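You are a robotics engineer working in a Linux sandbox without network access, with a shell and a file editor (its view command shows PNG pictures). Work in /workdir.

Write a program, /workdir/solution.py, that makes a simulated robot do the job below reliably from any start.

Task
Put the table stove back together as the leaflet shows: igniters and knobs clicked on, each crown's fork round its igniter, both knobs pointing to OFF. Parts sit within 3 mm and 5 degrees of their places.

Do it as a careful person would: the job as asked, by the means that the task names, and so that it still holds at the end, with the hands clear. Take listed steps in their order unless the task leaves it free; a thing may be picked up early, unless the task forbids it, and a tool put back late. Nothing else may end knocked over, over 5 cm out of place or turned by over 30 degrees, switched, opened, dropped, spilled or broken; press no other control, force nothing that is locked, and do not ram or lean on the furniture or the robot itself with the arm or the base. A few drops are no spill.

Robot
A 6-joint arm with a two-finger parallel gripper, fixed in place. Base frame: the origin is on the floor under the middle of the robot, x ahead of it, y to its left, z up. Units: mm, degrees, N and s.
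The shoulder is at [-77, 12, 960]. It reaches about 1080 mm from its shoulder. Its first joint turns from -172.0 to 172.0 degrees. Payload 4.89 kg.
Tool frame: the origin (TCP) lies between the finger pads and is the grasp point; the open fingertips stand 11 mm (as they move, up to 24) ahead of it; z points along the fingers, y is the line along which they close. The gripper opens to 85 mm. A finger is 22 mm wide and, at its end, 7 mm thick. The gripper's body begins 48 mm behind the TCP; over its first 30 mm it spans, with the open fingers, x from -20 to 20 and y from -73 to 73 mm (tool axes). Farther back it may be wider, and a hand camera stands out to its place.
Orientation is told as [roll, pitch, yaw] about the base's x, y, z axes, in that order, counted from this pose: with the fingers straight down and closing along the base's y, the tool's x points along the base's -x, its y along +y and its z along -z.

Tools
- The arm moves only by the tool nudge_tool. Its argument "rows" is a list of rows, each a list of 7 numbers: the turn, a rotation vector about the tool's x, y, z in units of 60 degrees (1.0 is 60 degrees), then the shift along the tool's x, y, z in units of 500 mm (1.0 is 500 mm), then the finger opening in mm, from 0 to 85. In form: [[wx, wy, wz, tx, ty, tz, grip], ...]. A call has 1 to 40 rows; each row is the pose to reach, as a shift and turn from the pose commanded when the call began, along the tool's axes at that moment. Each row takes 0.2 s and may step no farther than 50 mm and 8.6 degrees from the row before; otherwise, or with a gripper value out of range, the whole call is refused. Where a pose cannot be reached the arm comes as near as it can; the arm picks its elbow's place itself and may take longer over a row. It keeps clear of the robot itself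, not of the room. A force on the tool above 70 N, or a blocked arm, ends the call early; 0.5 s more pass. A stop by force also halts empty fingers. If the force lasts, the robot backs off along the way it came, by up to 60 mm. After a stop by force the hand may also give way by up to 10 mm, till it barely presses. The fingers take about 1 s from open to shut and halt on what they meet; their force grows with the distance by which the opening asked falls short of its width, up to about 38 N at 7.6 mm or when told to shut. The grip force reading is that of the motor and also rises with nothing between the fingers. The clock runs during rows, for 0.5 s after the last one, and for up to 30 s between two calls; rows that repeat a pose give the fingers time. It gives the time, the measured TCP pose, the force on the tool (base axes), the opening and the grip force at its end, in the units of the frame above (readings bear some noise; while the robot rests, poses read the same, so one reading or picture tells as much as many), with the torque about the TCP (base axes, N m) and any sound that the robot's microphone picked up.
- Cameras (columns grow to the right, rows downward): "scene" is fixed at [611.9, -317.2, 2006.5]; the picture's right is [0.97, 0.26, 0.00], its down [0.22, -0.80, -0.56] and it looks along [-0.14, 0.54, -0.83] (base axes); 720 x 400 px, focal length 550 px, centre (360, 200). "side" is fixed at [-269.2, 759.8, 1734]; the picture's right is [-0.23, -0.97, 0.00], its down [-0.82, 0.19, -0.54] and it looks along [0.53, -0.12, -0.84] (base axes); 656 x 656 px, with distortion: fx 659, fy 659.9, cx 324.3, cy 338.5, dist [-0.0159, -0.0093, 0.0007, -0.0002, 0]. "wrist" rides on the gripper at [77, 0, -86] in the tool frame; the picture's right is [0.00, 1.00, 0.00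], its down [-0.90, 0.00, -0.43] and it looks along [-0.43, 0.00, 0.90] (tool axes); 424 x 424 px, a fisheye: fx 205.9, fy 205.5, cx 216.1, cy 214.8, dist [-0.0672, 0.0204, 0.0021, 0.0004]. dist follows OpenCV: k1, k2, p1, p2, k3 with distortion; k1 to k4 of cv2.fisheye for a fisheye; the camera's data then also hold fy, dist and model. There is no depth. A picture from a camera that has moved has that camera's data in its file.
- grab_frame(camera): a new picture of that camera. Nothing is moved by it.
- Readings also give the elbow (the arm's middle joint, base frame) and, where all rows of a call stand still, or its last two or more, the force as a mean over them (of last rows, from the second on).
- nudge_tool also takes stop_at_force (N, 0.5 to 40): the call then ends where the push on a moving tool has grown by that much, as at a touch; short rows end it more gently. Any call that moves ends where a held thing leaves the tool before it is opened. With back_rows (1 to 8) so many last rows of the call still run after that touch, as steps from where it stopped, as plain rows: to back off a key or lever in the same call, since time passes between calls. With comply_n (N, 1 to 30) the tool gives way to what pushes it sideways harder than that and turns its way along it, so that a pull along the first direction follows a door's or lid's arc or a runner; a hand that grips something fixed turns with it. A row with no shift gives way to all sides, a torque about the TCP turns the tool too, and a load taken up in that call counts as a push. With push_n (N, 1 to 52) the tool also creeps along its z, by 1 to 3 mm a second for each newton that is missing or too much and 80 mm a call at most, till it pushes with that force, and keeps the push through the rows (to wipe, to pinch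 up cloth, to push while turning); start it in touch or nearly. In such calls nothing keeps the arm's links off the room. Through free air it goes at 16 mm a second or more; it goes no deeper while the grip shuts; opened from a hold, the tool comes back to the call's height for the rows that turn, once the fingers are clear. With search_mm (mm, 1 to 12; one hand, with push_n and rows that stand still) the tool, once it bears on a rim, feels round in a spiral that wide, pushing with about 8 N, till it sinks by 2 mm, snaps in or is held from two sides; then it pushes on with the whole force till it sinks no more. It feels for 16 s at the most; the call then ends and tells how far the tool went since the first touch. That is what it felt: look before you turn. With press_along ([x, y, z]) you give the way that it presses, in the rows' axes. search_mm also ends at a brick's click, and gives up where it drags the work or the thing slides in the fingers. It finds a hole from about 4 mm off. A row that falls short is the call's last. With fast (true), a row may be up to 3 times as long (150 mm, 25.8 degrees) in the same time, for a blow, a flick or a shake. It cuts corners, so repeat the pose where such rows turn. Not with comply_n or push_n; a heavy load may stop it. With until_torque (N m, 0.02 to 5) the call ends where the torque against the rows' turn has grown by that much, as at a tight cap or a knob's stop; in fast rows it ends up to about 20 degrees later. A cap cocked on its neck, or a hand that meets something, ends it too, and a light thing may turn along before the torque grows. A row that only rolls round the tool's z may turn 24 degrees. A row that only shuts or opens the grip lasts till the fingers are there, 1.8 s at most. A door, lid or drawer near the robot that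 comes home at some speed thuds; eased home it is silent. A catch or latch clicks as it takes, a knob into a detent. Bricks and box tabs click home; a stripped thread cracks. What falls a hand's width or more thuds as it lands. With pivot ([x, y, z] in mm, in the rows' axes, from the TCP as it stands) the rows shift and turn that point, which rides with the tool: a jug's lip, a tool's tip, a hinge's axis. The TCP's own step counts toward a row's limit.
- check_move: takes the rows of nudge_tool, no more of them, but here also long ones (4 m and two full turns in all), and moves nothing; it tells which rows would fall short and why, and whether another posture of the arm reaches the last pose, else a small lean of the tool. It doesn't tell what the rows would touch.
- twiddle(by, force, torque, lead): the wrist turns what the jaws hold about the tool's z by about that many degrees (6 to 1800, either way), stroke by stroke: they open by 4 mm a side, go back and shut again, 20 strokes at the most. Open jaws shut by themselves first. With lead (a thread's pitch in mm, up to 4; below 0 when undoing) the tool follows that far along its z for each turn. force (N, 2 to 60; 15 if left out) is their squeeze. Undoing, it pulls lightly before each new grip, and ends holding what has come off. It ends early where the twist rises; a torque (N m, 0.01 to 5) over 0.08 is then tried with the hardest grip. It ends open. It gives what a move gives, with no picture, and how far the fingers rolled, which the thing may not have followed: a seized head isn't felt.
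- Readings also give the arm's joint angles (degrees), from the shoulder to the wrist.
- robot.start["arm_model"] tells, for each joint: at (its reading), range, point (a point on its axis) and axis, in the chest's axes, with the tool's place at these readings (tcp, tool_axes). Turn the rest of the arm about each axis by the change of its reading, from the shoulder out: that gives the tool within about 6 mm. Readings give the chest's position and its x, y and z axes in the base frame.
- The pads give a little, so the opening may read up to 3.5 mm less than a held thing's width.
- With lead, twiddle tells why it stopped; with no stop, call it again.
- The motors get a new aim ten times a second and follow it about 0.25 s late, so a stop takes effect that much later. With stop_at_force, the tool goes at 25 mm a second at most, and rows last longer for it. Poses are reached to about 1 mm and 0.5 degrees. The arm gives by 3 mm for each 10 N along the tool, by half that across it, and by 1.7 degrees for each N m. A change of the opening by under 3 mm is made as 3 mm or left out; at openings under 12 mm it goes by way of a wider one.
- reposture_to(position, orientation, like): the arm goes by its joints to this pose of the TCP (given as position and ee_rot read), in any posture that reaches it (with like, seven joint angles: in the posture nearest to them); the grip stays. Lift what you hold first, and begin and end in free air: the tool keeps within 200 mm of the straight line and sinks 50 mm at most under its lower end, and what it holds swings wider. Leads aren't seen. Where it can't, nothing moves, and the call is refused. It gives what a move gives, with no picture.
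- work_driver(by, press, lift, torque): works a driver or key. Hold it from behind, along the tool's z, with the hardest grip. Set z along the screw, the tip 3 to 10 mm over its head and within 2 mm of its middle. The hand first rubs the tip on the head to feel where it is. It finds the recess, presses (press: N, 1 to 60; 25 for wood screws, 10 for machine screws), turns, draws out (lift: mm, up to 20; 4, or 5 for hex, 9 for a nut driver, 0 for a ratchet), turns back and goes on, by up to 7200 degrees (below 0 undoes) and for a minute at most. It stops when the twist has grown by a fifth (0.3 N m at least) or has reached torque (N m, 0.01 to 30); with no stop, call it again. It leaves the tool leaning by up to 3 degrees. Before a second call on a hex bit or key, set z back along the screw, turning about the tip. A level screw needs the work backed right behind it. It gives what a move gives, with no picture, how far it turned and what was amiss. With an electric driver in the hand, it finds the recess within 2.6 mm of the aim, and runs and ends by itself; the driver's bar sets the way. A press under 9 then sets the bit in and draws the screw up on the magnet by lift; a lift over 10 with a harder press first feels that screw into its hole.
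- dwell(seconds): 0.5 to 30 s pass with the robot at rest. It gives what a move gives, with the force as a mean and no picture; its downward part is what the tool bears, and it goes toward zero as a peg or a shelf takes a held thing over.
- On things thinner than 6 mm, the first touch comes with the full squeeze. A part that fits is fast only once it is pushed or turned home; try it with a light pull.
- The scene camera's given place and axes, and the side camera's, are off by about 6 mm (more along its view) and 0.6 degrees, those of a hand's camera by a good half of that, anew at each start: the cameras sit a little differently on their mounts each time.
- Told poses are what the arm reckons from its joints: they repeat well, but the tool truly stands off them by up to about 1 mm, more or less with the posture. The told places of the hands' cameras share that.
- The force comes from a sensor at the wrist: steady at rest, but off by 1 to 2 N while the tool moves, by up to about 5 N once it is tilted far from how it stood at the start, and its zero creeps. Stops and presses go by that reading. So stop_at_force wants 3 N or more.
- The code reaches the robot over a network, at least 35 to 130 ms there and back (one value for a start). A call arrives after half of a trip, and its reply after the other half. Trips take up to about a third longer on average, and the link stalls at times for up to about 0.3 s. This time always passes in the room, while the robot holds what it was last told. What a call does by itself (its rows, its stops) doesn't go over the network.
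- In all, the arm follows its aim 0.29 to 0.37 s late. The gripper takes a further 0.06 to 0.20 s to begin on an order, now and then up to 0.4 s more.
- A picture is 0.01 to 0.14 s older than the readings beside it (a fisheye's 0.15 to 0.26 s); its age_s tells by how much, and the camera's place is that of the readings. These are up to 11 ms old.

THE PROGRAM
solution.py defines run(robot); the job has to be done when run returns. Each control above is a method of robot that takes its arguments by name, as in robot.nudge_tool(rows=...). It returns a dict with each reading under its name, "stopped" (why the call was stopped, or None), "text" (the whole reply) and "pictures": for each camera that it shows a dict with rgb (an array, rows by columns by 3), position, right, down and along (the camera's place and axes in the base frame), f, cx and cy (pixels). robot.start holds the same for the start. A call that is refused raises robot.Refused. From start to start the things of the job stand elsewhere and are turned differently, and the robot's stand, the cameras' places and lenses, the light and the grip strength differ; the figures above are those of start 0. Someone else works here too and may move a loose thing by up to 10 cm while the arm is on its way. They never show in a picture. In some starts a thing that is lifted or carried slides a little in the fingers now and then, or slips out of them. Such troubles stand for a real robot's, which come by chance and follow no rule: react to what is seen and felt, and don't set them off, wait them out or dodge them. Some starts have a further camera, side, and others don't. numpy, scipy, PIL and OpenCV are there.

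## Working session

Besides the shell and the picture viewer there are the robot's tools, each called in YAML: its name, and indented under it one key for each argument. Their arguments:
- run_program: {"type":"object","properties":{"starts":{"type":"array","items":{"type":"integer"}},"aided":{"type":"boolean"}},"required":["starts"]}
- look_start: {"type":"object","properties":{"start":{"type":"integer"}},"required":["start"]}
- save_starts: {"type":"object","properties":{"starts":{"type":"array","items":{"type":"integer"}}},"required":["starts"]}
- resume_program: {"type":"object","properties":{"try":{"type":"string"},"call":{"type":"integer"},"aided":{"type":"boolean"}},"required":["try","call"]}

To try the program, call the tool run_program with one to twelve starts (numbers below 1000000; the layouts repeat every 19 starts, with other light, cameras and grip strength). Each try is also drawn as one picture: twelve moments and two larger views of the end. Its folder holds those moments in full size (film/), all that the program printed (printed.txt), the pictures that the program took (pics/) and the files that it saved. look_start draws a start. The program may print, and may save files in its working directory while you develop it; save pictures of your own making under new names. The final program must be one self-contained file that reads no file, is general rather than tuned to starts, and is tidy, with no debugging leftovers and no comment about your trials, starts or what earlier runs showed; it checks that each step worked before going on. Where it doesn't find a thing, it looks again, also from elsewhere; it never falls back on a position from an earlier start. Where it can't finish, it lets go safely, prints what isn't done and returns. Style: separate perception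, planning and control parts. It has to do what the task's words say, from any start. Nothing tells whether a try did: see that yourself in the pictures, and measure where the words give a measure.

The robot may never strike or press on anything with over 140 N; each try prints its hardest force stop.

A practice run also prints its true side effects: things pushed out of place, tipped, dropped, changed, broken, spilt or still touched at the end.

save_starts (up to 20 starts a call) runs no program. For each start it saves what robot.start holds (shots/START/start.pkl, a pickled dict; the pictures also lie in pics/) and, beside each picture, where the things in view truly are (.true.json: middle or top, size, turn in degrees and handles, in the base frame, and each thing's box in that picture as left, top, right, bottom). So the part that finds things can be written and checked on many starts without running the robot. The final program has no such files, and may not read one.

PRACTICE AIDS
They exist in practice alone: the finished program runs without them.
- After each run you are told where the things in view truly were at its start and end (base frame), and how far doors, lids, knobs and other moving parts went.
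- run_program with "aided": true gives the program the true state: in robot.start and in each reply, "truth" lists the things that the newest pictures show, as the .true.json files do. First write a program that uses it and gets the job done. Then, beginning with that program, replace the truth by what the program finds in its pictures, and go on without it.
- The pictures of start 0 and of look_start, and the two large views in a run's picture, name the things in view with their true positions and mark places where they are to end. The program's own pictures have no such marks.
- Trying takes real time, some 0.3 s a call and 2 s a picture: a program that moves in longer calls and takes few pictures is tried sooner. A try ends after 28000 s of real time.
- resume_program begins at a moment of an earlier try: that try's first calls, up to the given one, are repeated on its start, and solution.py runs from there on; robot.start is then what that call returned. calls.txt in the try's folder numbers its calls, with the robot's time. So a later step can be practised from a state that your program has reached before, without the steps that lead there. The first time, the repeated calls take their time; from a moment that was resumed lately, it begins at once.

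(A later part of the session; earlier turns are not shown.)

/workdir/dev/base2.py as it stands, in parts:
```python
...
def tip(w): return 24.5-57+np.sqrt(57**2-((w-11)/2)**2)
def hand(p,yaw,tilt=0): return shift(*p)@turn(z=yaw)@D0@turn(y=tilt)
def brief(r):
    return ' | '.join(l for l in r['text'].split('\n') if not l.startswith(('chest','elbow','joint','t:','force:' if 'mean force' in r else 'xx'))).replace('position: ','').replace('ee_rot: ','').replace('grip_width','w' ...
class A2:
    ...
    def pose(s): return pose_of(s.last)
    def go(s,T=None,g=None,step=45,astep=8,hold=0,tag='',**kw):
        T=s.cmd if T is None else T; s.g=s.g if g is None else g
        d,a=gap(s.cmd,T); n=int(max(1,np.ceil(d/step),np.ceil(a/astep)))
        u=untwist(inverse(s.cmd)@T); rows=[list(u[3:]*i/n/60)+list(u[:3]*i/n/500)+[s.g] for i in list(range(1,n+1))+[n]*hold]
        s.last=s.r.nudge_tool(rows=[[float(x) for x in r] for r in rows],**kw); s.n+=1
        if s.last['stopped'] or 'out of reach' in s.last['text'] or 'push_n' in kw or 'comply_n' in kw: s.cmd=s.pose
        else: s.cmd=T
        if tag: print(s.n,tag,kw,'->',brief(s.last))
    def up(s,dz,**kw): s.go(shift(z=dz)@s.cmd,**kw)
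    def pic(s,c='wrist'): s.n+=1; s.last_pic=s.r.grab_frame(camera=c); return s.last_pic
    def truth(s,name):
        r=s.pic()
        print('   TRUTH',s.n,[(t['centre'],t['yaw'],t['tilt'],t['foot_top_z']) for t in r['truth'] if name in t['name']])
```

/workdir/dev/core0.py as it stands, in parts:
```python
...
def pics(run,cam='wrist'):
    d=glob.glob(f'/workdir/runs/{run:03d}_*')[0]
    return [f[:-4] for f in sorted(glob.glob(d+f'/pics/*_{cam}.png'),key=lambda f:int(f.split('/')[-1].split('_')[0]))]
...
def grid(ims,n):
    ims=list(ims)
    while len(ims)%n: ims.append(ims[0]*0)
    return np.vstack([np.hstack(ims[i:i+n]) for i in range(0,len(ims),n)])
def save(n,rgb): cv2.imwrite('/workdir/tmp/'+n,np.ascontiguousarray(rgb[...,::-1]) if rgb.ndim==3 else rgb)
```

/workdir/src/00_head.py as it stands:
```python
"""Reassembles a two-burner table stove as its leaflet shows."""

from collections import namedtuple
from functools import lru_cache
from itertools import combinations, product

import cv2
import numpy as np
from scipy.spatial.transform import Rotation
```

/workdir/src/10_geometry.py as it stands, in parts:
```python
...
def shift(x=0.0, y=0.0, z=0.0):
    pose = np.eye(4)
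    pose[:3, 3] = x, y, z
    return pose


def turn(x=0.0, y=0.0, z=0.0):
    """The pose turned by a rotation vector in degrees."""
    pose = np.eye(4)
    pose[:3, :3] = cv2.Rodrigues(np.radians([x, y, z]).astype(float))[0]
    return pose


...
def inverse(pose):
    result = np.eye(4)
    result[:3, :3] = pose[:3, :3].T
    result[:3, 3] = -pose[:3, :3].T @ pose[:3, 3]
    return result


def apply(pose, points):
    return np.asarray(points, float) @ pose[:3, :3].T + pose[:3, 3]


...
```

View /workdir/tmp/l1.png

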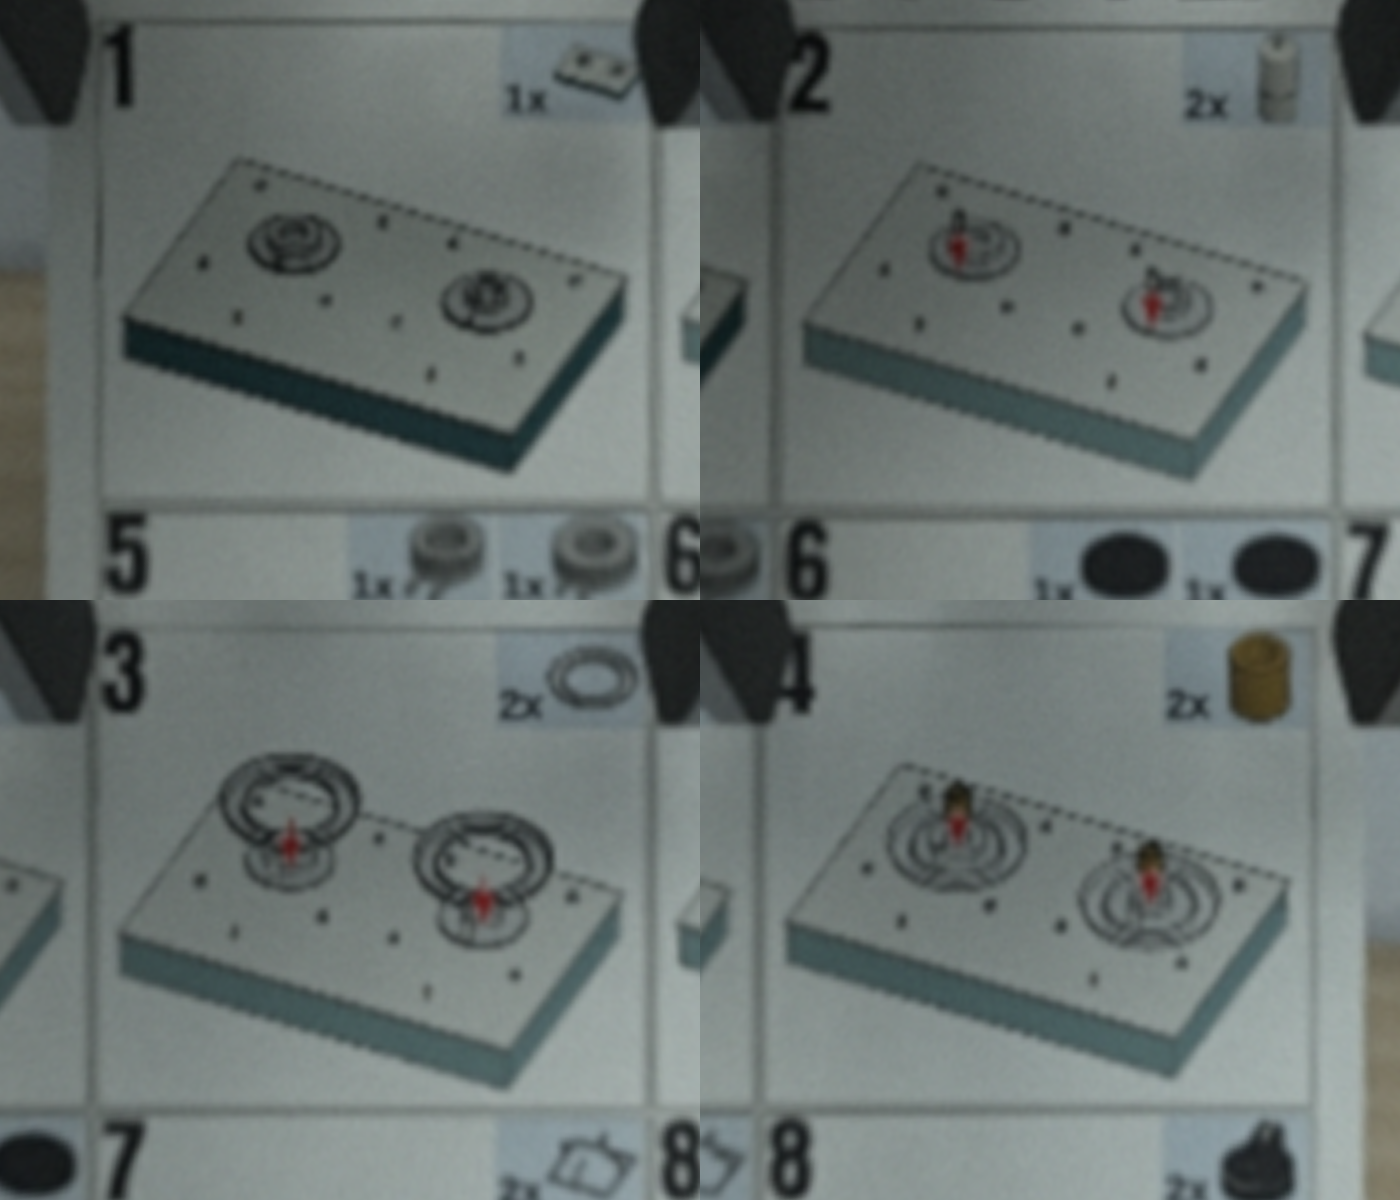

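```bash
cd /workdir/dev; cat > v8.py <<'E'
exec(open('core0.py').read())
ps=pics(8)[1:]
ims=[]
for p in ps:
    im=cv2.imread(p+'.png')[...,::-1]
    c=im[120:300,126:306]; c=cv2.resize(c,(360,360),interpolation=cv2.INTER_CUBIC)
    c=(np.clip(c/np.percentile(c,99.5),0,1)**.8*255).astype(np.uint8).copy()
    cv2.putText(c,p.split('/')[-1][:3],(5,20),0,.6,(255,0,0),2); ims.append(c)
save('a.png',grid(ims,5))
E
python3 v8.py
```

```text
(no output)
```

View /workdir/tmp/a.png

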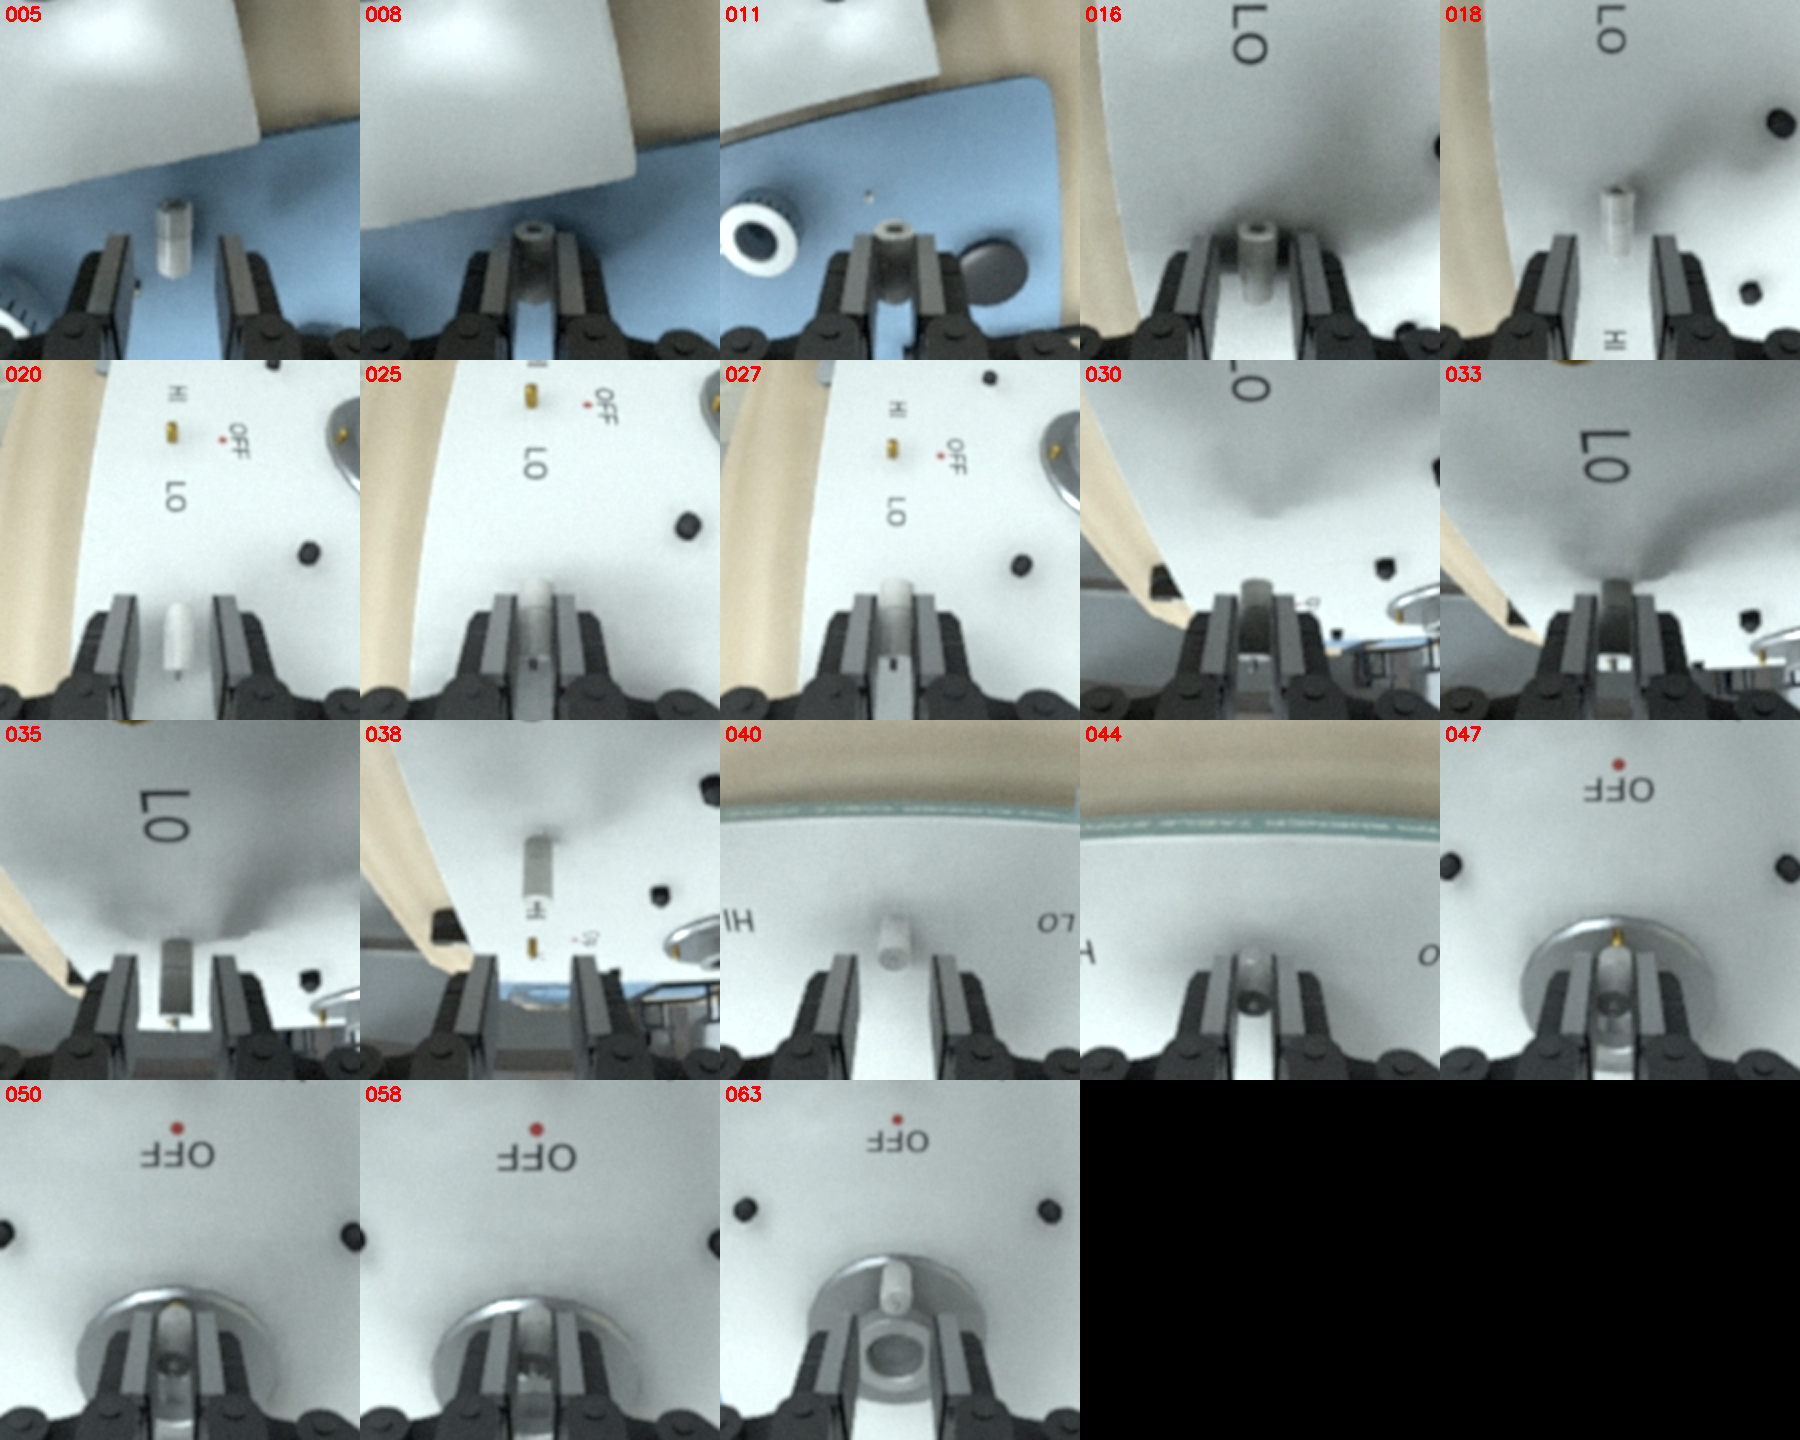

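```bash
cd /workdir; cat > dev/e6.py <<'E'

def run(robot):
    a=A2(robot); S=shift(316.7,543,800.7)@turn(z=-45); W=lambda *p:apply(S,p)
    P=lambda x,y,z:np.array([x,y,z],float)
    def travel(T,g=None):
        h=max(T[2,3],900); a.go(shift(z=max(0,h-a.cmd[2,3]))@a.cmd); a.go(shift(z=h-T[2,3])@T,g=g); a.go(T,hold=1)
    def press(n,dz=-1.5):
        for i in range(n): a.up(dz,hold=2,tag='press')
    # ring, band grasp
    c=P(578.64,190.64,748); d=P(np.cos(np.radians(135)),np.sin(np.radians(135)),0)
    T=hand(c+54*d+[0,0,3+tip(22)],45)
    travel(shift(z=25)@T,g=40); a.truth('ring'); a.go(T,step=3,stop_at_force=4,tag='down'); a.go(g=0,tag='close'); a.truth('ring')
    a.up(30,hold=2,tag='lift'); a.truth('ring')
    T=hand(W(100-54,35,3+tip(22)),45); travel(shift(z=40)@T); a.truth('ring'); a.pic('side')
    a.go(shift(z=-2)@T,step=2,stop_at_force=3,tag='place'); a.truth('ring'); a.go(g=30,tag='open'); a.up(40); a.truth('ring')
    # ring, inside grasp
    c=P(-26,780,748); T=hand(c+[0,0,3+tip(70)],45)
    travel(shift(z=25)@T,g=60); a.truth('ring'); a.go(T,step=3,stop_at_force=4,tag='down'); a.go(g=85,hold=2,tag='spread'); a.truth('ring')
    a.up(30,hold=2,tag='lift'); a.truth('ring')
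    T=hand(W(-100,35,3+tip(70)),45); travel(shift(z=40)@T); a.truth('ring')
    a.go(shift(z=-2)@T,step=2,stop_at_force=3,tag='place'); a.truth('ring'); a.go(g=64,tag='open'); a.up(40); a.truth('ring')
    # tube
    c=P(465.95,309.67,748); T=hand(c+[0,0,14+tip(24)],45)
    travel(shift(z=25)@T,g=40); a.truth('tube'); a.go(T,step=3,stop_at_force=4,tag='down'); a.go(g=0,tag='close'); a.truth('tube')
    a.up(30,hold=2,tag='lift'); a.truth('tube')
    T=hand(W(100,35,5+14+tip(24)),45); travel(shift(z=22)@T); a.truth('tube')
    a.go(shift(z=-6)@T,step=2,stop_at_force=3,tag='place'); a.truth('tube'); press(3); a.go(a.pose); a.go(g=34,tag='open'); a.up(40); a.truth('tube')
    # crown
    c=P(520.8,364.55,748); T=hand(c+[0,0,6+tip(46)],44.7)
    travel(shift(z=25)@T,g=62); a.truth('small burner crown'); a.go(T,step=3,stop_at_force=4,tag='down'); a.go(g=0,tag='close'); a.truth('small burner crown')
    a.up(30,hold=2,tag='lift'); a.truth('small burner crown')
    T=hand(W(100,35,16+6+tip(46)),45); travel(shift(z=26)@T); a.truth('small burner crown')
    a.go(shift(z=-6)@T,step=2,stop_at_force=3,tag='place'); a.truth('small burner crown'); press(3); a.go(a.pose); a.go(g=56,tag='open'); a.up(40); a.truth('small burner crown')
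    # cap
    c=P(644.34,409.39,748); T=hand(c+[0,0,7+tip(46)],45)
    travel(shift(z=25)@T,g=62); a.truth('small burner cap'); a.go(T,step=3,stop_at_force=4,tag='down'); a.go(g=0,tag='close'); a.truth('small burner cap')
    a.up(30,hold=2,tag='lift'); a.truth('small burner cap')
    T=hand(W(100,35,29+7+tip(46)),45); travel(shift(z=20)@T); a.truth('small burner cap')
    a.go(shift(z=-6)@T,step=2,stop_at_force=3,tag='place'); a.truth('small burner cap'); press(3); a.go(a.pose); a.go(g=56,tag='open'); a.up(40); a.truth('small burner cap')
    # support by a prong
    F=shift(96,902,748)@turn(z=-45); T=hand(apply(F,[0,-48,46+tip(6)]),45)
    travel(shift(z=25)@T,g=24); a.truth('support'); a.go(T,step=3,stop_at_force=4,tag='down'); a.go(g=0,tag='close'); a.truth('support')
    a.up(30,hold=3,tag='lift'); a.truth('support'); a.up(100)
    T=hand(W(100,35-48,46+tip(6)),45); travel(shift(z=60)@T); a.truth('support'); a.go(shift(z=14)@T,hold=1); a.truth('support')
    a.go(shift(z=-4)@T,step=2,stop_at_force=3,tag='place'); a.truth('support'); press(2); a.go(a.pose); a.go(g=20,tag='open'); a.up(40); a.truth('support')
    # knob
    c=P(345.55,285.33,740); T=hand(c+[0,0,14+tip(11)],47.35)
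    travel(shift(z=25)@T,g=26); a.truth('knob'); a.go(T,step=3,stop_at_force=4,tag='down'); a.go(g=0,tag='close'); a.truth('knob')
    a.up(30,hold=2,tag='lift'); a.truth('knob')
    T=hand(W(100,-88,14+tip(11)),45); travel(shift(z=22)@T); a.truth('knob')
    a.go(shift(z=-2)@T,step=2,stop_at_force=3,tag='place'); a.truth('knob'); press(8,-2); a.truth('knob'); a.go(a.pose,hold=2,tag='relax'); a.go(g=22,tag='open'); a.up(40); a.truth('knob')
E
cat src/00_head.py src/10_geometry.py dev/base2.py dev/e6.py > solution.py
```

```text
(no output)
```

run_program:
  starts: [0]
  aided: true

```text
start 0: the program ran to its end; ended at 184 s after 155 calls; force stops 0; side effects: none; picture: runs/009_start0/film.png
truly, at the start (base frame, mm): table stove middle [317.0, 543.0, 778.0], turned -45.0 degrees; drip ring middle [-26.0, 780.0, 754.0], turned -45.0 degrees; mixer tube middle [106.0, 676.0, 761.0], turned 9.0 degrees; large burner crown middle [134.0, 742.0, 758.0], turned -45.0 degrees; large burner cap middle [230.0, 838.0, 756.0], turned -45.0 degrees; pan support middle [96.0, 902.0, 777.0], turned -45.0 degrees; drip ring middle [578.0, 191.0, 754.0], turned -128.0 degrees; mixer tube middle [465.0, 310.0, 761.0], turned -45.0 degrees; small burner crown middle [514.0, 359.0, 758.0], turned -45.0 degrees; small burner cap middle [644.0, 410.0, 756.0], turned 135.0 degrees; pan support middle [741.0, 309.0, 776.0], turned -56.0 degrees; igniter middle [151.0, 822.0, 753.0], turned 41.0 degrees; stove knob middle [12.0, 637.0, 761.0], turned 21.0 degrees; igniter middle [562.0, 438.0, 753.0], turned -52.0 degrees; stove knob middle [345.0, 286.0, 753.0], turned -41.0 degrees; grey drying board middle [73.0, 808.0, 748.0], turned -45.0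 degrees
truly, at the end (base frame, mm): table stove middle [317.0, 543.0, 778.0], turned -45.0 degrees; drip ring middle [271.0, 638.0, 806.0], turned -45.0 degrees; mixer tube middle [106.0, 676.0, 761.0], turned 9.0 degrees; large burner crown middle [134.0, 742.0, 758.0], turned -45.0 degrees; large burner cap middle [230.0, 838.0, 756.0], turned -45.0 degrees; pan support middle [412.0, 497.0, 829.0], turned -45.0 degrees; drip ring middle [412.0, 498.0, 806.0], turned -128.0 degrees; mixer tube middle [413.0, 497.0, 818.0], turned -45.0 degrees; small burner crown middle [406.0, 490.0, 827.0], turned -45.0 degrees; small burner cap middle [412.0, 497.0, 840.0], turned 135.0 degrees; pan support middle [741.0, 309.0, 776.0], turned -56.0 degrees; igniter middle [152.0, 821.0, 753.0], turned -47.0 degrees; stove knob middle [12.0, 637.0, 761.0], turned 21.0 degrees; igniter middle [563.0, 439.0, 753.0], turned 31.0 degrees; stove knob middle [325.0, 410.0, 814.0], turned -45.0 degrees; blue drying board middle [582.0, 299.0, 748.0], turned -45.0 degrees
ment: [0.0, -0.05, 0.01] | w: 12.0 | ff: 37.5
   TRUTH 134 [([12.0, 637.0, 761.0], 21.0, 0, [748.0, 775.0]), ([345.0, 286.0, 754.0], -43.0, 0, [740.0, 767.0])]
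135 lift {} -> [344.5, 285.4, 808.6] | [0.2, 0.2, 47.2] | mean force: [-0.94, -0.22, -0.12] | moment: [0.03, -0.06, 0.02] | w: 12.0 | ff: 38.2
   TRUTH 136 [([12.0, 637.0, 761.0], 21.0, 0, [748.0, 775.0]), ([345.0, 286.0, 784.0], -43.0, 0, [770.0, 798.0])]
   TRUTH 140 [([12.0, 637.0, 761.0], 21.0, 0, [748.0, 775.0]), ([326.0, 410.0, 837.0], -46.0, 0, [823.0, 850.0])]
141 place {'stop_at_force': 3} -> [324.9, 409.9, 840.3] | [0.0, 0.0, 44.6] | force: [-0.2, -0.1, 0.6] | moment: [0.06, -0.07, 0.03] | w: 12.0 | ff: 37.9 | stopped in row 12: F
   TRUTH 142 [([12.0, 637.0, 761.0], 21.0, 0, [748.0, 775.0]), ([325.0, 410.0, 815.0], -46.0, 0, [802.0, 829.0])]
143 press {} -> [325.0, 410.0, 840.1] | [0.0, 0.0, 44.6] | mean force: [-1.12, -0.56, 4.88] | moment: [-0.03, 0.01, 0.04] | w: 12.0 | ff: 38.0
144 press {} -> [325.1, 410.1, 840.1] | [0.0, 0.0, 44.6] | mean force: [-2.15, -1.35, 10.24] | moment: [-0.02, 0.01, 0.04] | w: 12.0 | ff: 37.8
145 press {} -> [325.1, 410.2, 840.0] | [0.0, 0.0, 44.6] | mean force: [-3.25, -2.33, 15.31] | moment: [-0.05, 0.01, 0.05] | w: 12.0 | ff: 38.4
146 press {} -> [324.9, 410.0, 838.9] | [0.1, 0.1, 44.6] | mean force: [-4.55, -3.58, 18.66] | moment: [-0.06, 0.06, 0.02] | w: 12.0 | ff: 37.7 | heard: snap
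147 press {} -> [324.8, 410.0, 838.9] | [0.0, 0.1, 44.6] | mean force: [-4.53, -4.09, 23.02] | moment: [-0.04, 0.1, 0.01] | w: 12.0 | ff: 38.0
148 press {} -> [324.8, 410.0, 838.9] | [0.0, 0.0, 44.6] | mean force: [-5.47, -4.98, 28.34] | moment: [-0.06, 0.12, 0.02] | w: 12.0 | ff: 38.1
149 press {} -> [324.8, 410.0, 838.9] | [0.0, 0.0, 44.6] | mean force: [-6.3, -5.76, 33.35] | moment: [-0.11, 0.09, 0.02] | w: 12.0 | ff: 37.6
150 press {} -> [324.7, 409.9, 838.9] | [0.0, -0.1, 44.7] | mean force: [-7.26, -6.61, 38.48] | moment: [-0.09, 0.13, 0.02] | w: 12.0 | ff: 38.4
   TRUTH 151 [([12.0, 637.0, 761.0], 21.0, 0, [748.0, 775.0]), ([325.0, 410.0, 814.0], -46.0, 0, [800.0, 828.0])]
152 relax {} -> [324.8, 409.9, 838.9] | [0.0, -0.1, 44.6] | mean force: [-0.66, -0.58, 1.14] | moment: [0.13, -0.16, 0.02] | w: 12.0 | ff: 38.1
153 open {} -> [324.7, 409.9, 838.9] | [0.0, -0.1, 44.6] | mean force: [-0.54, -0.38, -0.02] | moment: [0.02, -0.13, 0.02] | w: 21.6 | ff: 0.0
   TRUTH 155 [([12.0, 637.0, 761.0], 21.0, 0, [748.0, 775.0]), ([325.0, 410.0, 814.0], -45.0, 0, [800.0, 827.0])]
```

```bash
cd /workdir; head -84 runs/009*/printed.txt | sed 's/moment: [^|]*| //; s/\.0\([],]\)/\1/g; s/mean force/mf/' | cut -c1-220
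```

```text
   TRUTH 4 [([-26, 780, 754], -45, 0, [748, 760]), ([578, 191, 754], -128, 0, [748, 760])]
5 down {'stop_at_force': 4} -> [540.8, 228.9, 775.4] | [-0.2, -0.1, 44.9] | force: [-0.3, 0.3, -0.4] | w: 40.3 | ff: 0.0
6 close {} -> [540.8, 228.8, 775.7] | [-0.3, -0.1, 44.8] | mf: [-0.35, -0.03, 0.23] | w: 23.3 | ff: 37.9
   TRUTH 7 [([-26, 780, 754], -45, 0, [748, 760]), ([579, 191, 754], -128, 0, [748, 760])]
8 lift {} -> [540.7, 228.8, 805.5] | [-0.1, -0.1, 44.9] | mf: [-0.45, -0.33, -0.74] | w: 23.3 | ff: 38.0
   TRUTH 9 [([-26, 780, 754], -45, 0, [748, 760]), ([578, 191, 783], -128, 0, [777, 790])]
   TRUTH 13 [([-26, 780, 754], -45, 0, [748, 760]), ([413, 497, 845], -128, 1, [838, 852])]
15 place {'stop_at_force': 3} -> [374.4, 535.6, 829.8] | [-0.1, -0.1, 44.9] | force: [-0.5, 0.2, 0.5] | w: 23.3 | ff: 38.0 | stopped in row 21: F
   TRUTH 16 [([-26, 780, 754], -45, 0, [748, 760]), ([412, 498, 807], -128, 1, [800, 814])]
17 open {} -> [374.4, 535.6, 829.8] | [-0.1, -0.1, 44.9] | mf: [-0.34, 0.05, 0.07] | w: 30.0 | ff: 0.0
   TRUTH 19 [([-26, 780, 754], -45, 0, [748, 760]), ([412, 498, 806], -128, 0, [800, 812])]
   TRUTH 23 [([-26, 780, 754], -45, 0, [748, 760]), ([412, 498, 806], -128, 0, [800, 812])]
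24 down {'stop_at_force': 4} -> [-26.2, 779.5, 768.3] | [0, -0.1, 44.9] | force: [-0.6, 0.2, 0.1] | w: 60.0 | ff: 0.1
25 spread {} -> [-26.3, 779.5, 768.1] | [0, -0.1, 44.9] | mf: [-0.43, 0.01, -0.62] | w: 86.4 | ff: 0.1
   TRUTH 26 [([-26, 779, 758], -45, 0, [752, 764]), ([412, 498, 806], -128, 0, [800, 812])]
27 lift {} -> [-26.5, 779, 797.6] | [0, -0.1, 44.9] | mf: [-0.26, -0.02, -0.55] | w: 86.4 | ff: 0.2
   TRUTH 28 [([-26, 779, 787], -45, 0, [781, 794]), ([412, 498, 806], -128, 0, [800, 812])]
   TRUTH 32 [([270, 637, 850], -45, 0, [844, 856]), ([412, 498, 806], -128, 0, [800, 812])]
33 place {'stop_at_force': 3} -> [270.5, 638.6, 818.1] | [0, -0.2, 44.9] | force: [0.3, -0.2, -0.4] | w: 85.9 | ff: 0.1
   TRUTH 34 [([270, 638, 808], -45, 0, [801, 814]), ([412, 498, 806], -128, 0, [800, 812])]
35 open {} -> [271.6, 637.8, 824.2] | [0, -0.1, 44.9] | mf: [-0.44, -1.65, 8.09] | w: 61.9 | ff: 5.2
   TRUTH 37 [([271, 638, 806], -45, 0, [800, 812]), ([412, 498, 806], -128, 0, [800, 812])]
   TRUTH 41 [([106, 676, 761], 9, 0, [748, 774]), ([465, 310, 761], -45, 0, [748, 774])]
42 down {'stop_at_force': 4} -> [465.5, 309.4, 785.7] | [0, 0.1, 44.9] | force: [-0.3, 0.3, 0.4] | w: 40.3 | ff: 0.1
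43 close {} -> [465.5, 309.3, 785.9] | [0, 0, 44.9] | mf: [-0.29, 0.21, 0.59] | w: 24.0 | ff: 38.1
   TRUTH 44 [([106, 676, 761], 9, 0, [748, 774]), ([466, 309, 761], -45, 0, [748, 774])]
45 lift {} -> [465.8, 309.5, 815.6] | [0, 0.1, 44.9] | mf: [-0.8, -0.08, -0.61] | w: 24.0 | ff: 37.6
   TRUTH 46 [([106, 676, 761], 9, 0, [748, 774]), ([466, 309, 791], -45, 0, [778, 804])]
   TRUTH 50 [([106, 676, 761], 9, 0, [748, 774]), ([412, 497, 840], -45, 0, [827, 853])]
51 place {'stop_at_force': 3} -> [412.3, 497.4, 843.1] | [0, 0, 44.9] | force: [-0.3, -0.3, 0.3] | w: 24.0 | ff: 37.5 | stopped in row 14: F
   TRUTH 52 [([106, 676, 761], 9, 0, [748, 774]), ([412, 497, 818], -45, 0, [805, 831])]
53 press {} -> [412.2, 497.3, 843.1] | [0.1, 0, 44.9] | mf: [-0.67, -0.97, 2.9] | w: 24.0 | ff: 38.4
54 press {} -> [412.3, 497.3, 843.1] | [0.1, 0, 44.9] | mf: [-1.38, -1.85, 7.32] | w: 24.0 | ff: 37.5
55 press {} -> [412.3, 497.4, 843.1] | [0.1, 0, 44.9] | mf: [-1.85, -2.24, 9.76] | w: 24.0 | ff: 37.8
57 open {} -> [412.3, 497.4, 843.1] | [0, 0, 44.9] | mf: [-0.49, -0.48, 0.39] | w: 34.1 | ff: 0.1
   TRUTH 59 [([106, 676, 761], 9, 0, [748, 774]), ([413, 497, 818], -45, 0, [805, 831])]
   TRUTH 63 [([514, 359, 758], -45, 0, [748, 769])]
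64 down {'stop_at_force': 4} -> [520.8, 364.6, 775.8] | [0, 0, 44.9] | force: [-0.3, -0.1, 0] | w: 61.9 | ff: 0.1
65 close {} -> [520.8, 364.6, 776.1] | [0, 0, 44.9] | mf: [-0.12, -0.21, 0.18] | w: 46.1 | ff: 36.9
   TRUTH 66 [([514, 358, 758], -45, 0, [748, 769])]
67 lift {} -> [520.3, 364.4, 806.1] | [0, 0, 44.9] | mf: [-0.42, -0.32, -0.72] | w: 46.1 | ff: 37.7
   TRUTH 68 [([514, 358, 788], -45, 0, [778, 799])]
   TRUTH 72 [([406, 490, 854], -45, 0, [843, 864])]
73 place {'stop_at_force': 3} -> [412.3, 496.9, 845.3] | [0, 0, 44.9] | force: [-0.3, -0.3, 0.5] | w: 46.1 | ff: 37.6 | stopped in row 16: F
   TRUTH 74 [([406, 490, 827], -45, 0, [817, 838])]
75 press {} -> [412.3, 496.9, 845.3] | [0, 0, 44.9] | mf: [-0.62, -0.44, 2.84] | w: 46.1 | ff: 37.3
76 press {} -> [412.3, 496.9, 845.3] | [0, 0, 44.9] | mf: [-1.41, -1.23, 7.39] | w: 46.1 | ff: 37.5
77 press {} -> [412.3, 496.9, 845.3] | [0, 0, 44.9] | mf: [-1.88, -1.69, 9.79] | w: 46.1 | ff: 37.3
79 open {} -> [412.3, 497, 844.1] | [0, 0, 44.9] | mf: [-0.45, -0.22, 1.05] | w: 55.9 | ff: 0.1
   TRUTH 81 [([406, 490, 827], -45, 0, [817, 838])]
   TRUTH 85 [([644, 410, 756], 135, 0, [748, 763])]
86 down {'stop_at_force': 4} -> [644.2, 409.5, 775.1] | [0, 0, 44.9] | force: [-0.5, -0.1, 0.2] | w: 62.4 | ff: 0.1
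87 close {} -> [644.4, 409.5, 775.2] | [0, 0, 45.2] | mf: [-0.38, -0.07, 0.22] | w: 46.1 | ff: 37.5
   TRUTH 88 [([644, 409, 756], 135, 0, [748, 764])]
89 lift {} -> [644.2, 409.4, 805.5] | [0, 0, 45.2] | mf: [-0.77, -0.14, -0.87] | w: 46.1 | ff: 37.2
   TRUTH 90 [([644, 409, 786], 135, 0, [778, 794])]
   TRUTH 94 [([412, 497, 858], 135, 0, [850, 866])]
95 place {'stop_at_force': 3} -> [411.9, 496.7, 860] | [0, 0, 45.2] | force: [-0.2, 0.4, 0.6] | w: 45.6 | ff: 37.0 | stopped in row 11: F
   TRUTH 96 [([412, 497, 841], 135, 0, [833, 849])]
97 press {} -> [411.9, 496.7, 859.9] | [-0.1, 0, 45.2] | mf: [-0.57, 0.25, 2.65] | w: 45.6 | ff: 36.7
98 press {} -> [411.9, 496.7, 859.8] | [-0.1, 0, 45.2] | mf: [-1.03, -0.03, 5.32] | w: 45.6 | ff: 37.0
99 press {} -> [411.9, 496.7, 859.8] | [-0.1, -0.1, 45.2] | mf: [-2, -0.85, 9.82] | w: 45.6 | ff: 36.6
101 open {} -> [411.9, 496.7, 859.9] | [0, 0, 45.2] | mf: [-0.21, 0.31, 0.54] | w: 56.4 | ff: 0.0
   TRUTH 103 [([412, 497, 840], 135, 0, [832, 847])]
   TRUTH 107 [([96, 902, 777], -45, 0, [748, 806]), ([741, 309, 776], -56, 4, [740, 812])]
108 down {'stop_at_force': 4} -> [62.8, 868.4, 818.9] | [0, 0, 45.2] | force: [-0.6, 0.3, 0.1] | w: 23.5 | ff: 0.1
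109 close {} -> [62.7, 868.3, 819.1] | [0, 0, 44.8] | mf: [-0.54, -0.04, 0.06] | w: 6.0 | ff: 36.6
   TRUTH 110 [([97, 901, 777], -45, 0, [748, 806]), ([741, 309, 776], -56, 4, [740, 812])]
111 lift {} -> [62.7, 868, 848.2] | [0, 0.3, 44.7] | mf: [-0.34, -0.21, -3.08] | w: 6.0 | ff: 37.5
   TRUTH 112 [([97, 901, 806], -45, 0, [776, 835]), ([741, 309, 776], -56, 4, [740, 812])]
   TRUTH 117 [([412, 496, 889], -45, 0, [860, 918]), ([741, 309, 776], -56, 4, [740, 812])]
   TRUTH 119 [([412, 496, 843], -45, 0, [814, 873]), ([741, 309, 776], -56, 4, [740, 812])]
120 place {'stop_at_force': 3} -> [378.3, 463.4, 870.8] | [-0.1, -0.1, 45.2] | force: [-0.5, 0, -2.5] | w: 6.0 | ff: 36.8 | stopped in row 9: F
   TRUTH 121 [([412, 497, 829], -45, 0, [800, 858]), ([741, 309, 776], -56, 4, [740, 812])]
122 press {} -> [378.2, 463.4, 870.8] | [-0.2, -0.2, 45.2] | mf: [-0.93, -0.36, -0.07] | w: 6.0 | ff: 37.2
123 press {} -> [378.2, 463.4, 870.7] | [-0.1, -0.3, 45.2] | mf: [-1.42, -0.9, 4.98] | w: 6.0 | ff: 37.3
125 open {} -> [378.2, 463.4, 870.8] | [-0.1, -0.2, 45.2] | mf: [-0.59, -0.19, -0.06] | w: 19.9 | ff: 0.1
   TRUTH 127 [([412, 497, 829], -45, 0, [800, 858]), ([741, 309, 776], -56, 4, [740, 812])]
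   TRUTH 131 [([12, 637, 761], 21, 0, [748, 775]), ([345, 286, 753], -41, 0, [740, 767])]
132 down {'stop_at_force': 4} -> [344.9, 285.5, 778.3] | [0.2, 0.2, 47.2] | force: [-0.4, 0, 0.2] | w: 25.9 | ff: 0.0
133 close {} -> [344.9, 285.5, 778.4] | [0.2, 0.2, 47.2] | mf: [-0.42, -0.05, 0.26] | w: 12.0 | ff: 37.5
   TRUTH 134 [([12, 637, 761], 21, 0, [748, 775]), ([345, 286, 754], -43, 0, [740, 767])]
135 lift {} -> [344.5, 285.4, 808.6] | [0.2, 0.2, 47.2] | mf: [-0.94, -0.22, -0.12] | w: 12.0 | ff: 38.2
   TRUTH 136 [([12, 637, 761], 21, 0, [748, 775]), ([345, 286, 784], -43, 0, [770, 798])]
```

```bash
cd /workdir/dev; cat > v8.py <<'E'
exec(open('core0.py').read())
ps=pics(9)[1:]
ims=[]
for p in ps:
    im=cv2.imread(p+'.png')[...,::-1]
    c=im[90:340,91:341]; c=cv2.resize(c,(250,250),interpolation=cv2.INTER_CUBIC)
    c=(np.clip(c/np.percentile(c,99.5),0,1)**.8*255).astype(np.uint8).copy()
    cv2.putText(c,p.split('/')[-1][:3],(5,20),0,.6,(255,0,0),2); ims.append(c)
save('a.png',grid(ims,8))
E
python3 v8.py
```

```text
(no output)
```

View /workdir/tmp/a.png

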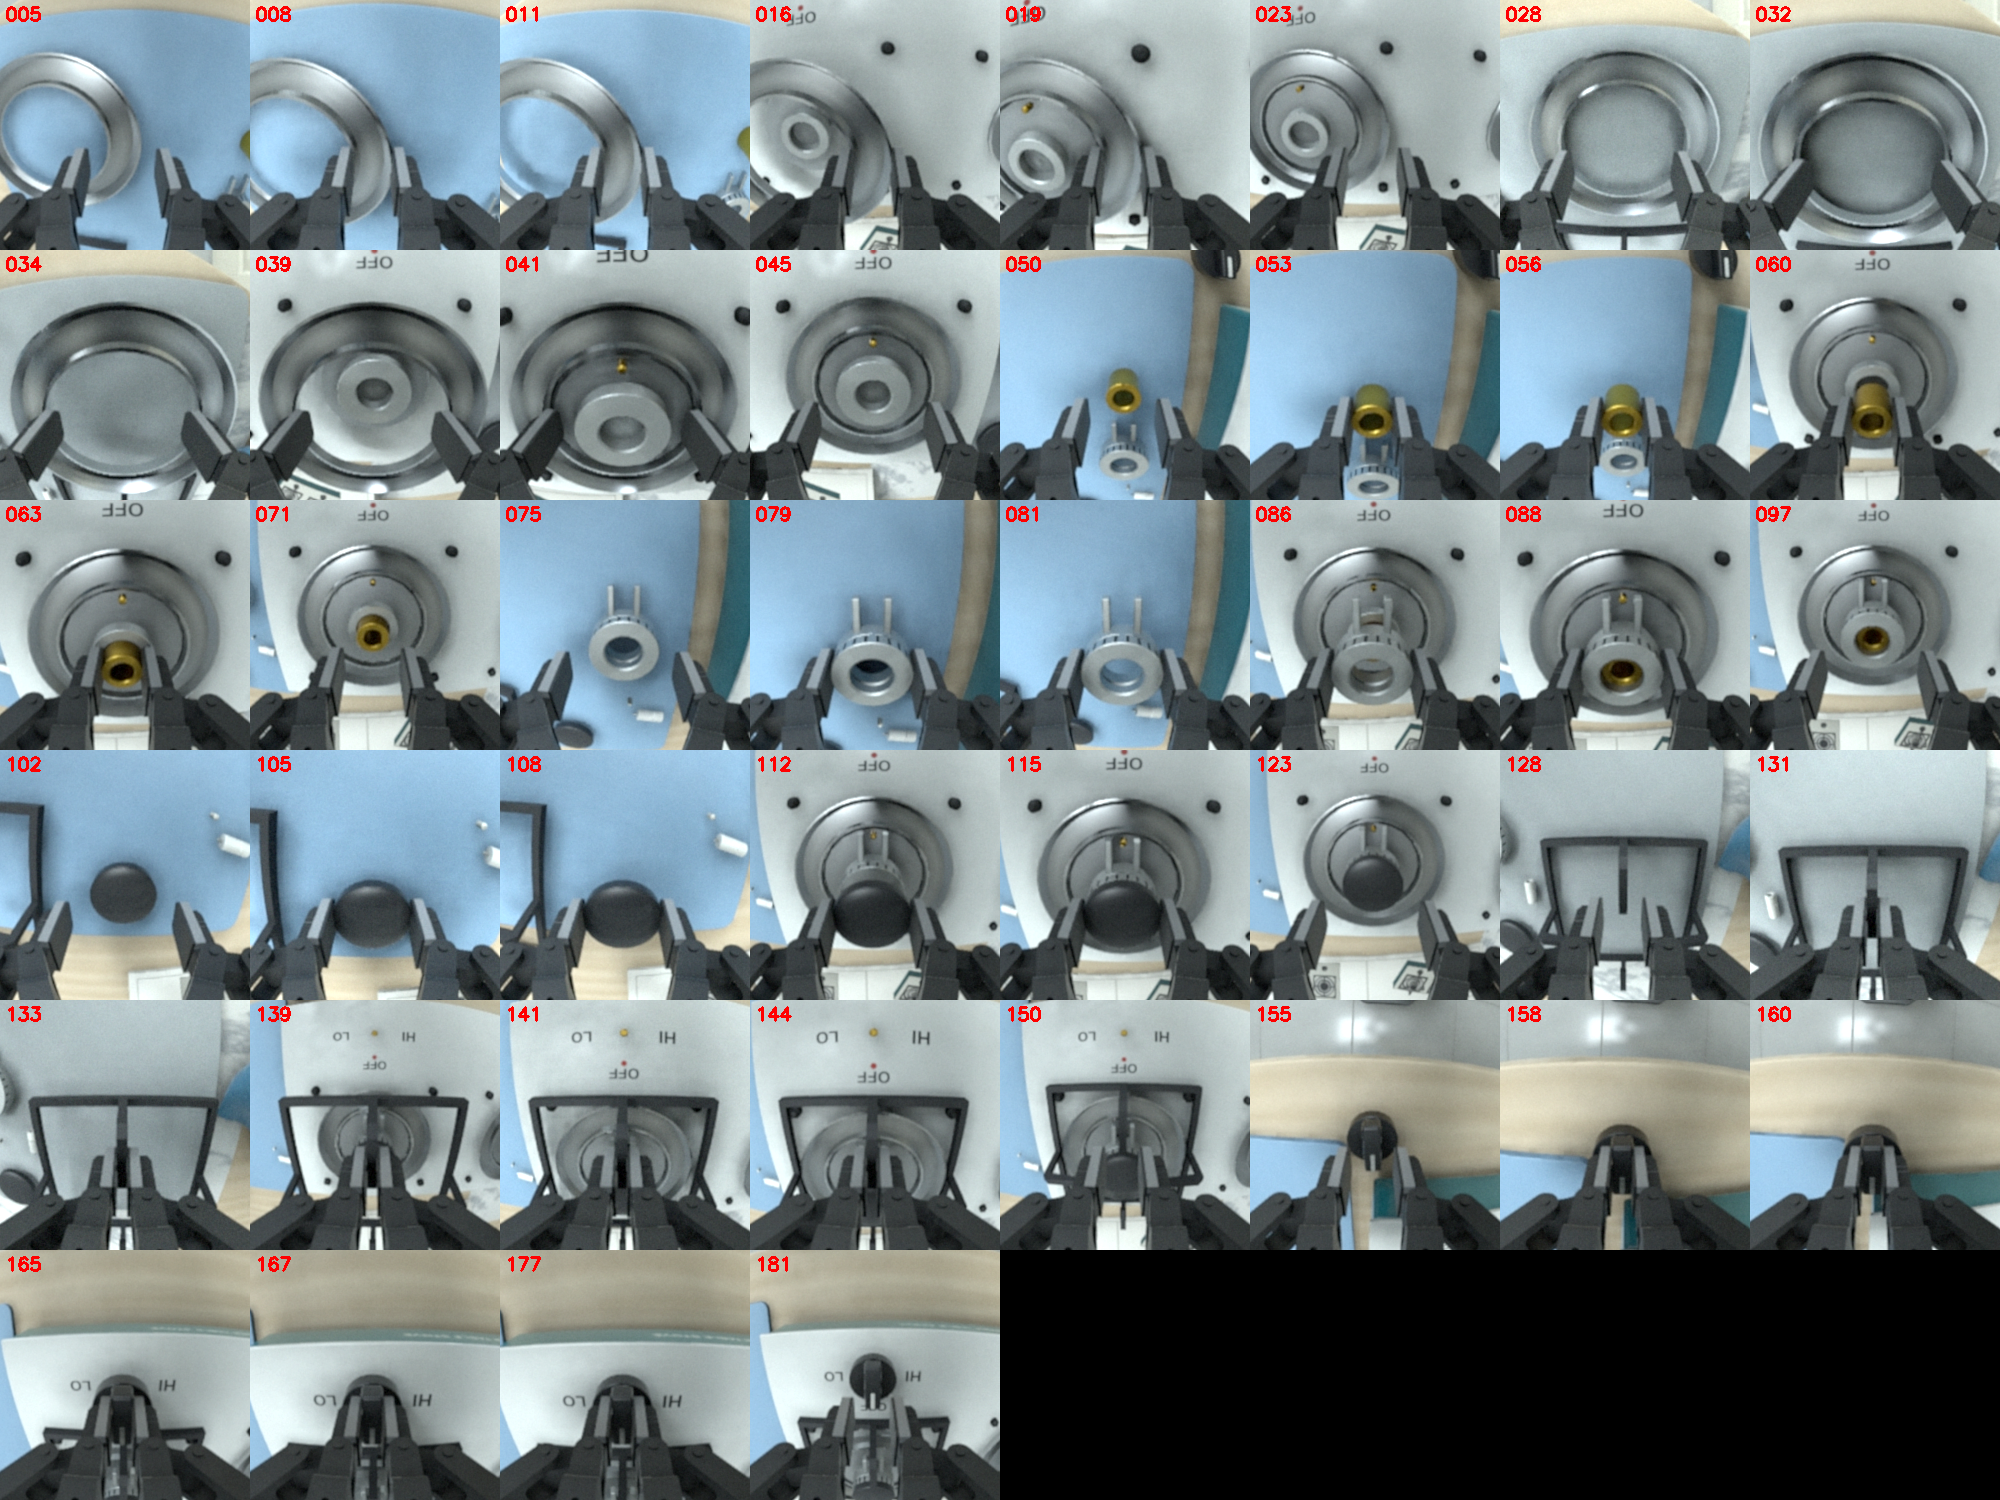

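```bash
cd /workdir; cat > dev/e7.py <<'E'

def run(robot):
    a=A2(robot); S=shift(316.7,543,800.3)@turn(z=-45); W=lambda *p:apply(S,p)
    P=lambda x,y,z:np.array([x,y,z],float)
    log=open('log.txt','w')
    def say(*x): print(*x,file=log,flush=True)
    def travel(T,g=None):
        h=max(T[2,3],900); a.go(shift(z=max(0,h-a.cmd[2,3]))@a.cmd); a.go(shift(z=h-T[2,3])@T,g=g); a.go(T,hold=1)
    def pick(T,g): travel(shift(z=25)@T,g=g); a.go(T,step=3,stop_at_force=4); a.go(g=0); a.up(30)
    def trial(name,T,above,offs,g,push=10,srch=4):
        travel(shift(z=above)@T)
        for off in offs:
            Q=shift(*(S[:3,:3]@[off[0],off[1],0]))@T@turn(z=off[2] if len(off)>2 else 0)
            a.go(shift(z=above)@Q,hold=2); e=apply(inverse(S),a.pose[:3,3])-apply(inverse(S),T[:3,3])
            a.go(shift(z=-3)@Q,step=2,stop_at_force=4); e1=apply(inverse(S),a.pose[:3,3])-apply(inverse(S),T[:3,3])
            say(name,off,'hover',e,'touch',e1)
            if e1[2]>2.5:
                t0=a.last['t']; a.go(hold=1,push_n=push,search_mm=srch); e2=apply(inverse(S),a.pose[:3,3])-apply(inverse(S),T[:3,3])
                say('    search ->',e2,round(a.last['t']-t0,1),brief(a.last).split('|',2)[2])
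            if off is not offs[-1]: a.go(a.pose); a.go(shift(z=T[2,3]+above-a.pose[2,3])@a.pose,step=5)
        a.go(a.pose); a.go(g=g); a.up(40)
    c=P(578.64,190.64,748); d=P(np.cos(np.radians(135)),np.sin(np.radians(135)),0)
    pick(hand(c+54*d+[0,0,3+tip(22)],45),40)
    trial('ring',hand(W(100-54,35,3+tip(22)),45),14,[(0,0),(1.5,0),(-1.5,0),(0,2),(0,-2),(3,0),(0,0)],30)
    pick(hand(P(465.95,309.67,748)+[0,0,14+tip(24)],45),40)
    trial('tube',hand(W(100,35,5+14+tip(24)),45),16,[(0,0),(1,0),(-1,0),(0,1),(0,-1),(2,0),(0,-2),(3,2),(0,0)],34)
    pick(hand(P(520.8,364.55,748)+[0,0,6+tip(46)],44.7),62)
    trial('crown',hand(W(100,35,17+6+tip(46)),45),20,[(0,0),(1,0),(-1,0),(0,1),(0,-1),(2,0),(0,-2),(3,2),(0,0)],56)
    pick(hand(P(644.34,409.39,748)+[0,0,7+tip(46)],45),62)
    trial('cap',hand(W(100,35,32+7+tip(46)),45),12,[(0,0),(1,0),(-1,0),(0,1),(0,-1),(2,0),(0,-2),(3,2),(0,0)],56)
    F=shift(96.7,901.4,748)@turn(z=-45); pick(hand(apply(F,[0,-48,46+tip(6)]),45),24); a.up(110)
    T=hand(W(100,35-48,46+tip(6)),45); travel(shift(z=60)@T); a.go(shift(z=14)@T)
    old=travel; travel=lambda T:None
    trial('support',T,12,[(0,0),(1.5,0),(-1.5,0),(0,2),(0,-2),(0,0,2),(3,0),(0,0)],20); travel=old
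    pick(hand(P(345.55,285.33,740)+[0,0,14+tip(11)],47.35),26)
    trial('knob',hand(W(100,-88,14+tip(11)),45),16,[(0,0),(1,0),(-1,0),(0,1),(0,-1),(0,0,8),(0,0,30),(2,0),(0,-2),(3,2),(0,0)],22)
    r=a.pic(); say([(t['name'],t['centre'],t['yaw'],t['tilt']) for t in r['truth'] if abs(t['centre'][2])>790])
E
cat src/00_head.py src/10_geometry.py dev/base2.py dev/e7.py > solution.py
```

```text
(no output)
```

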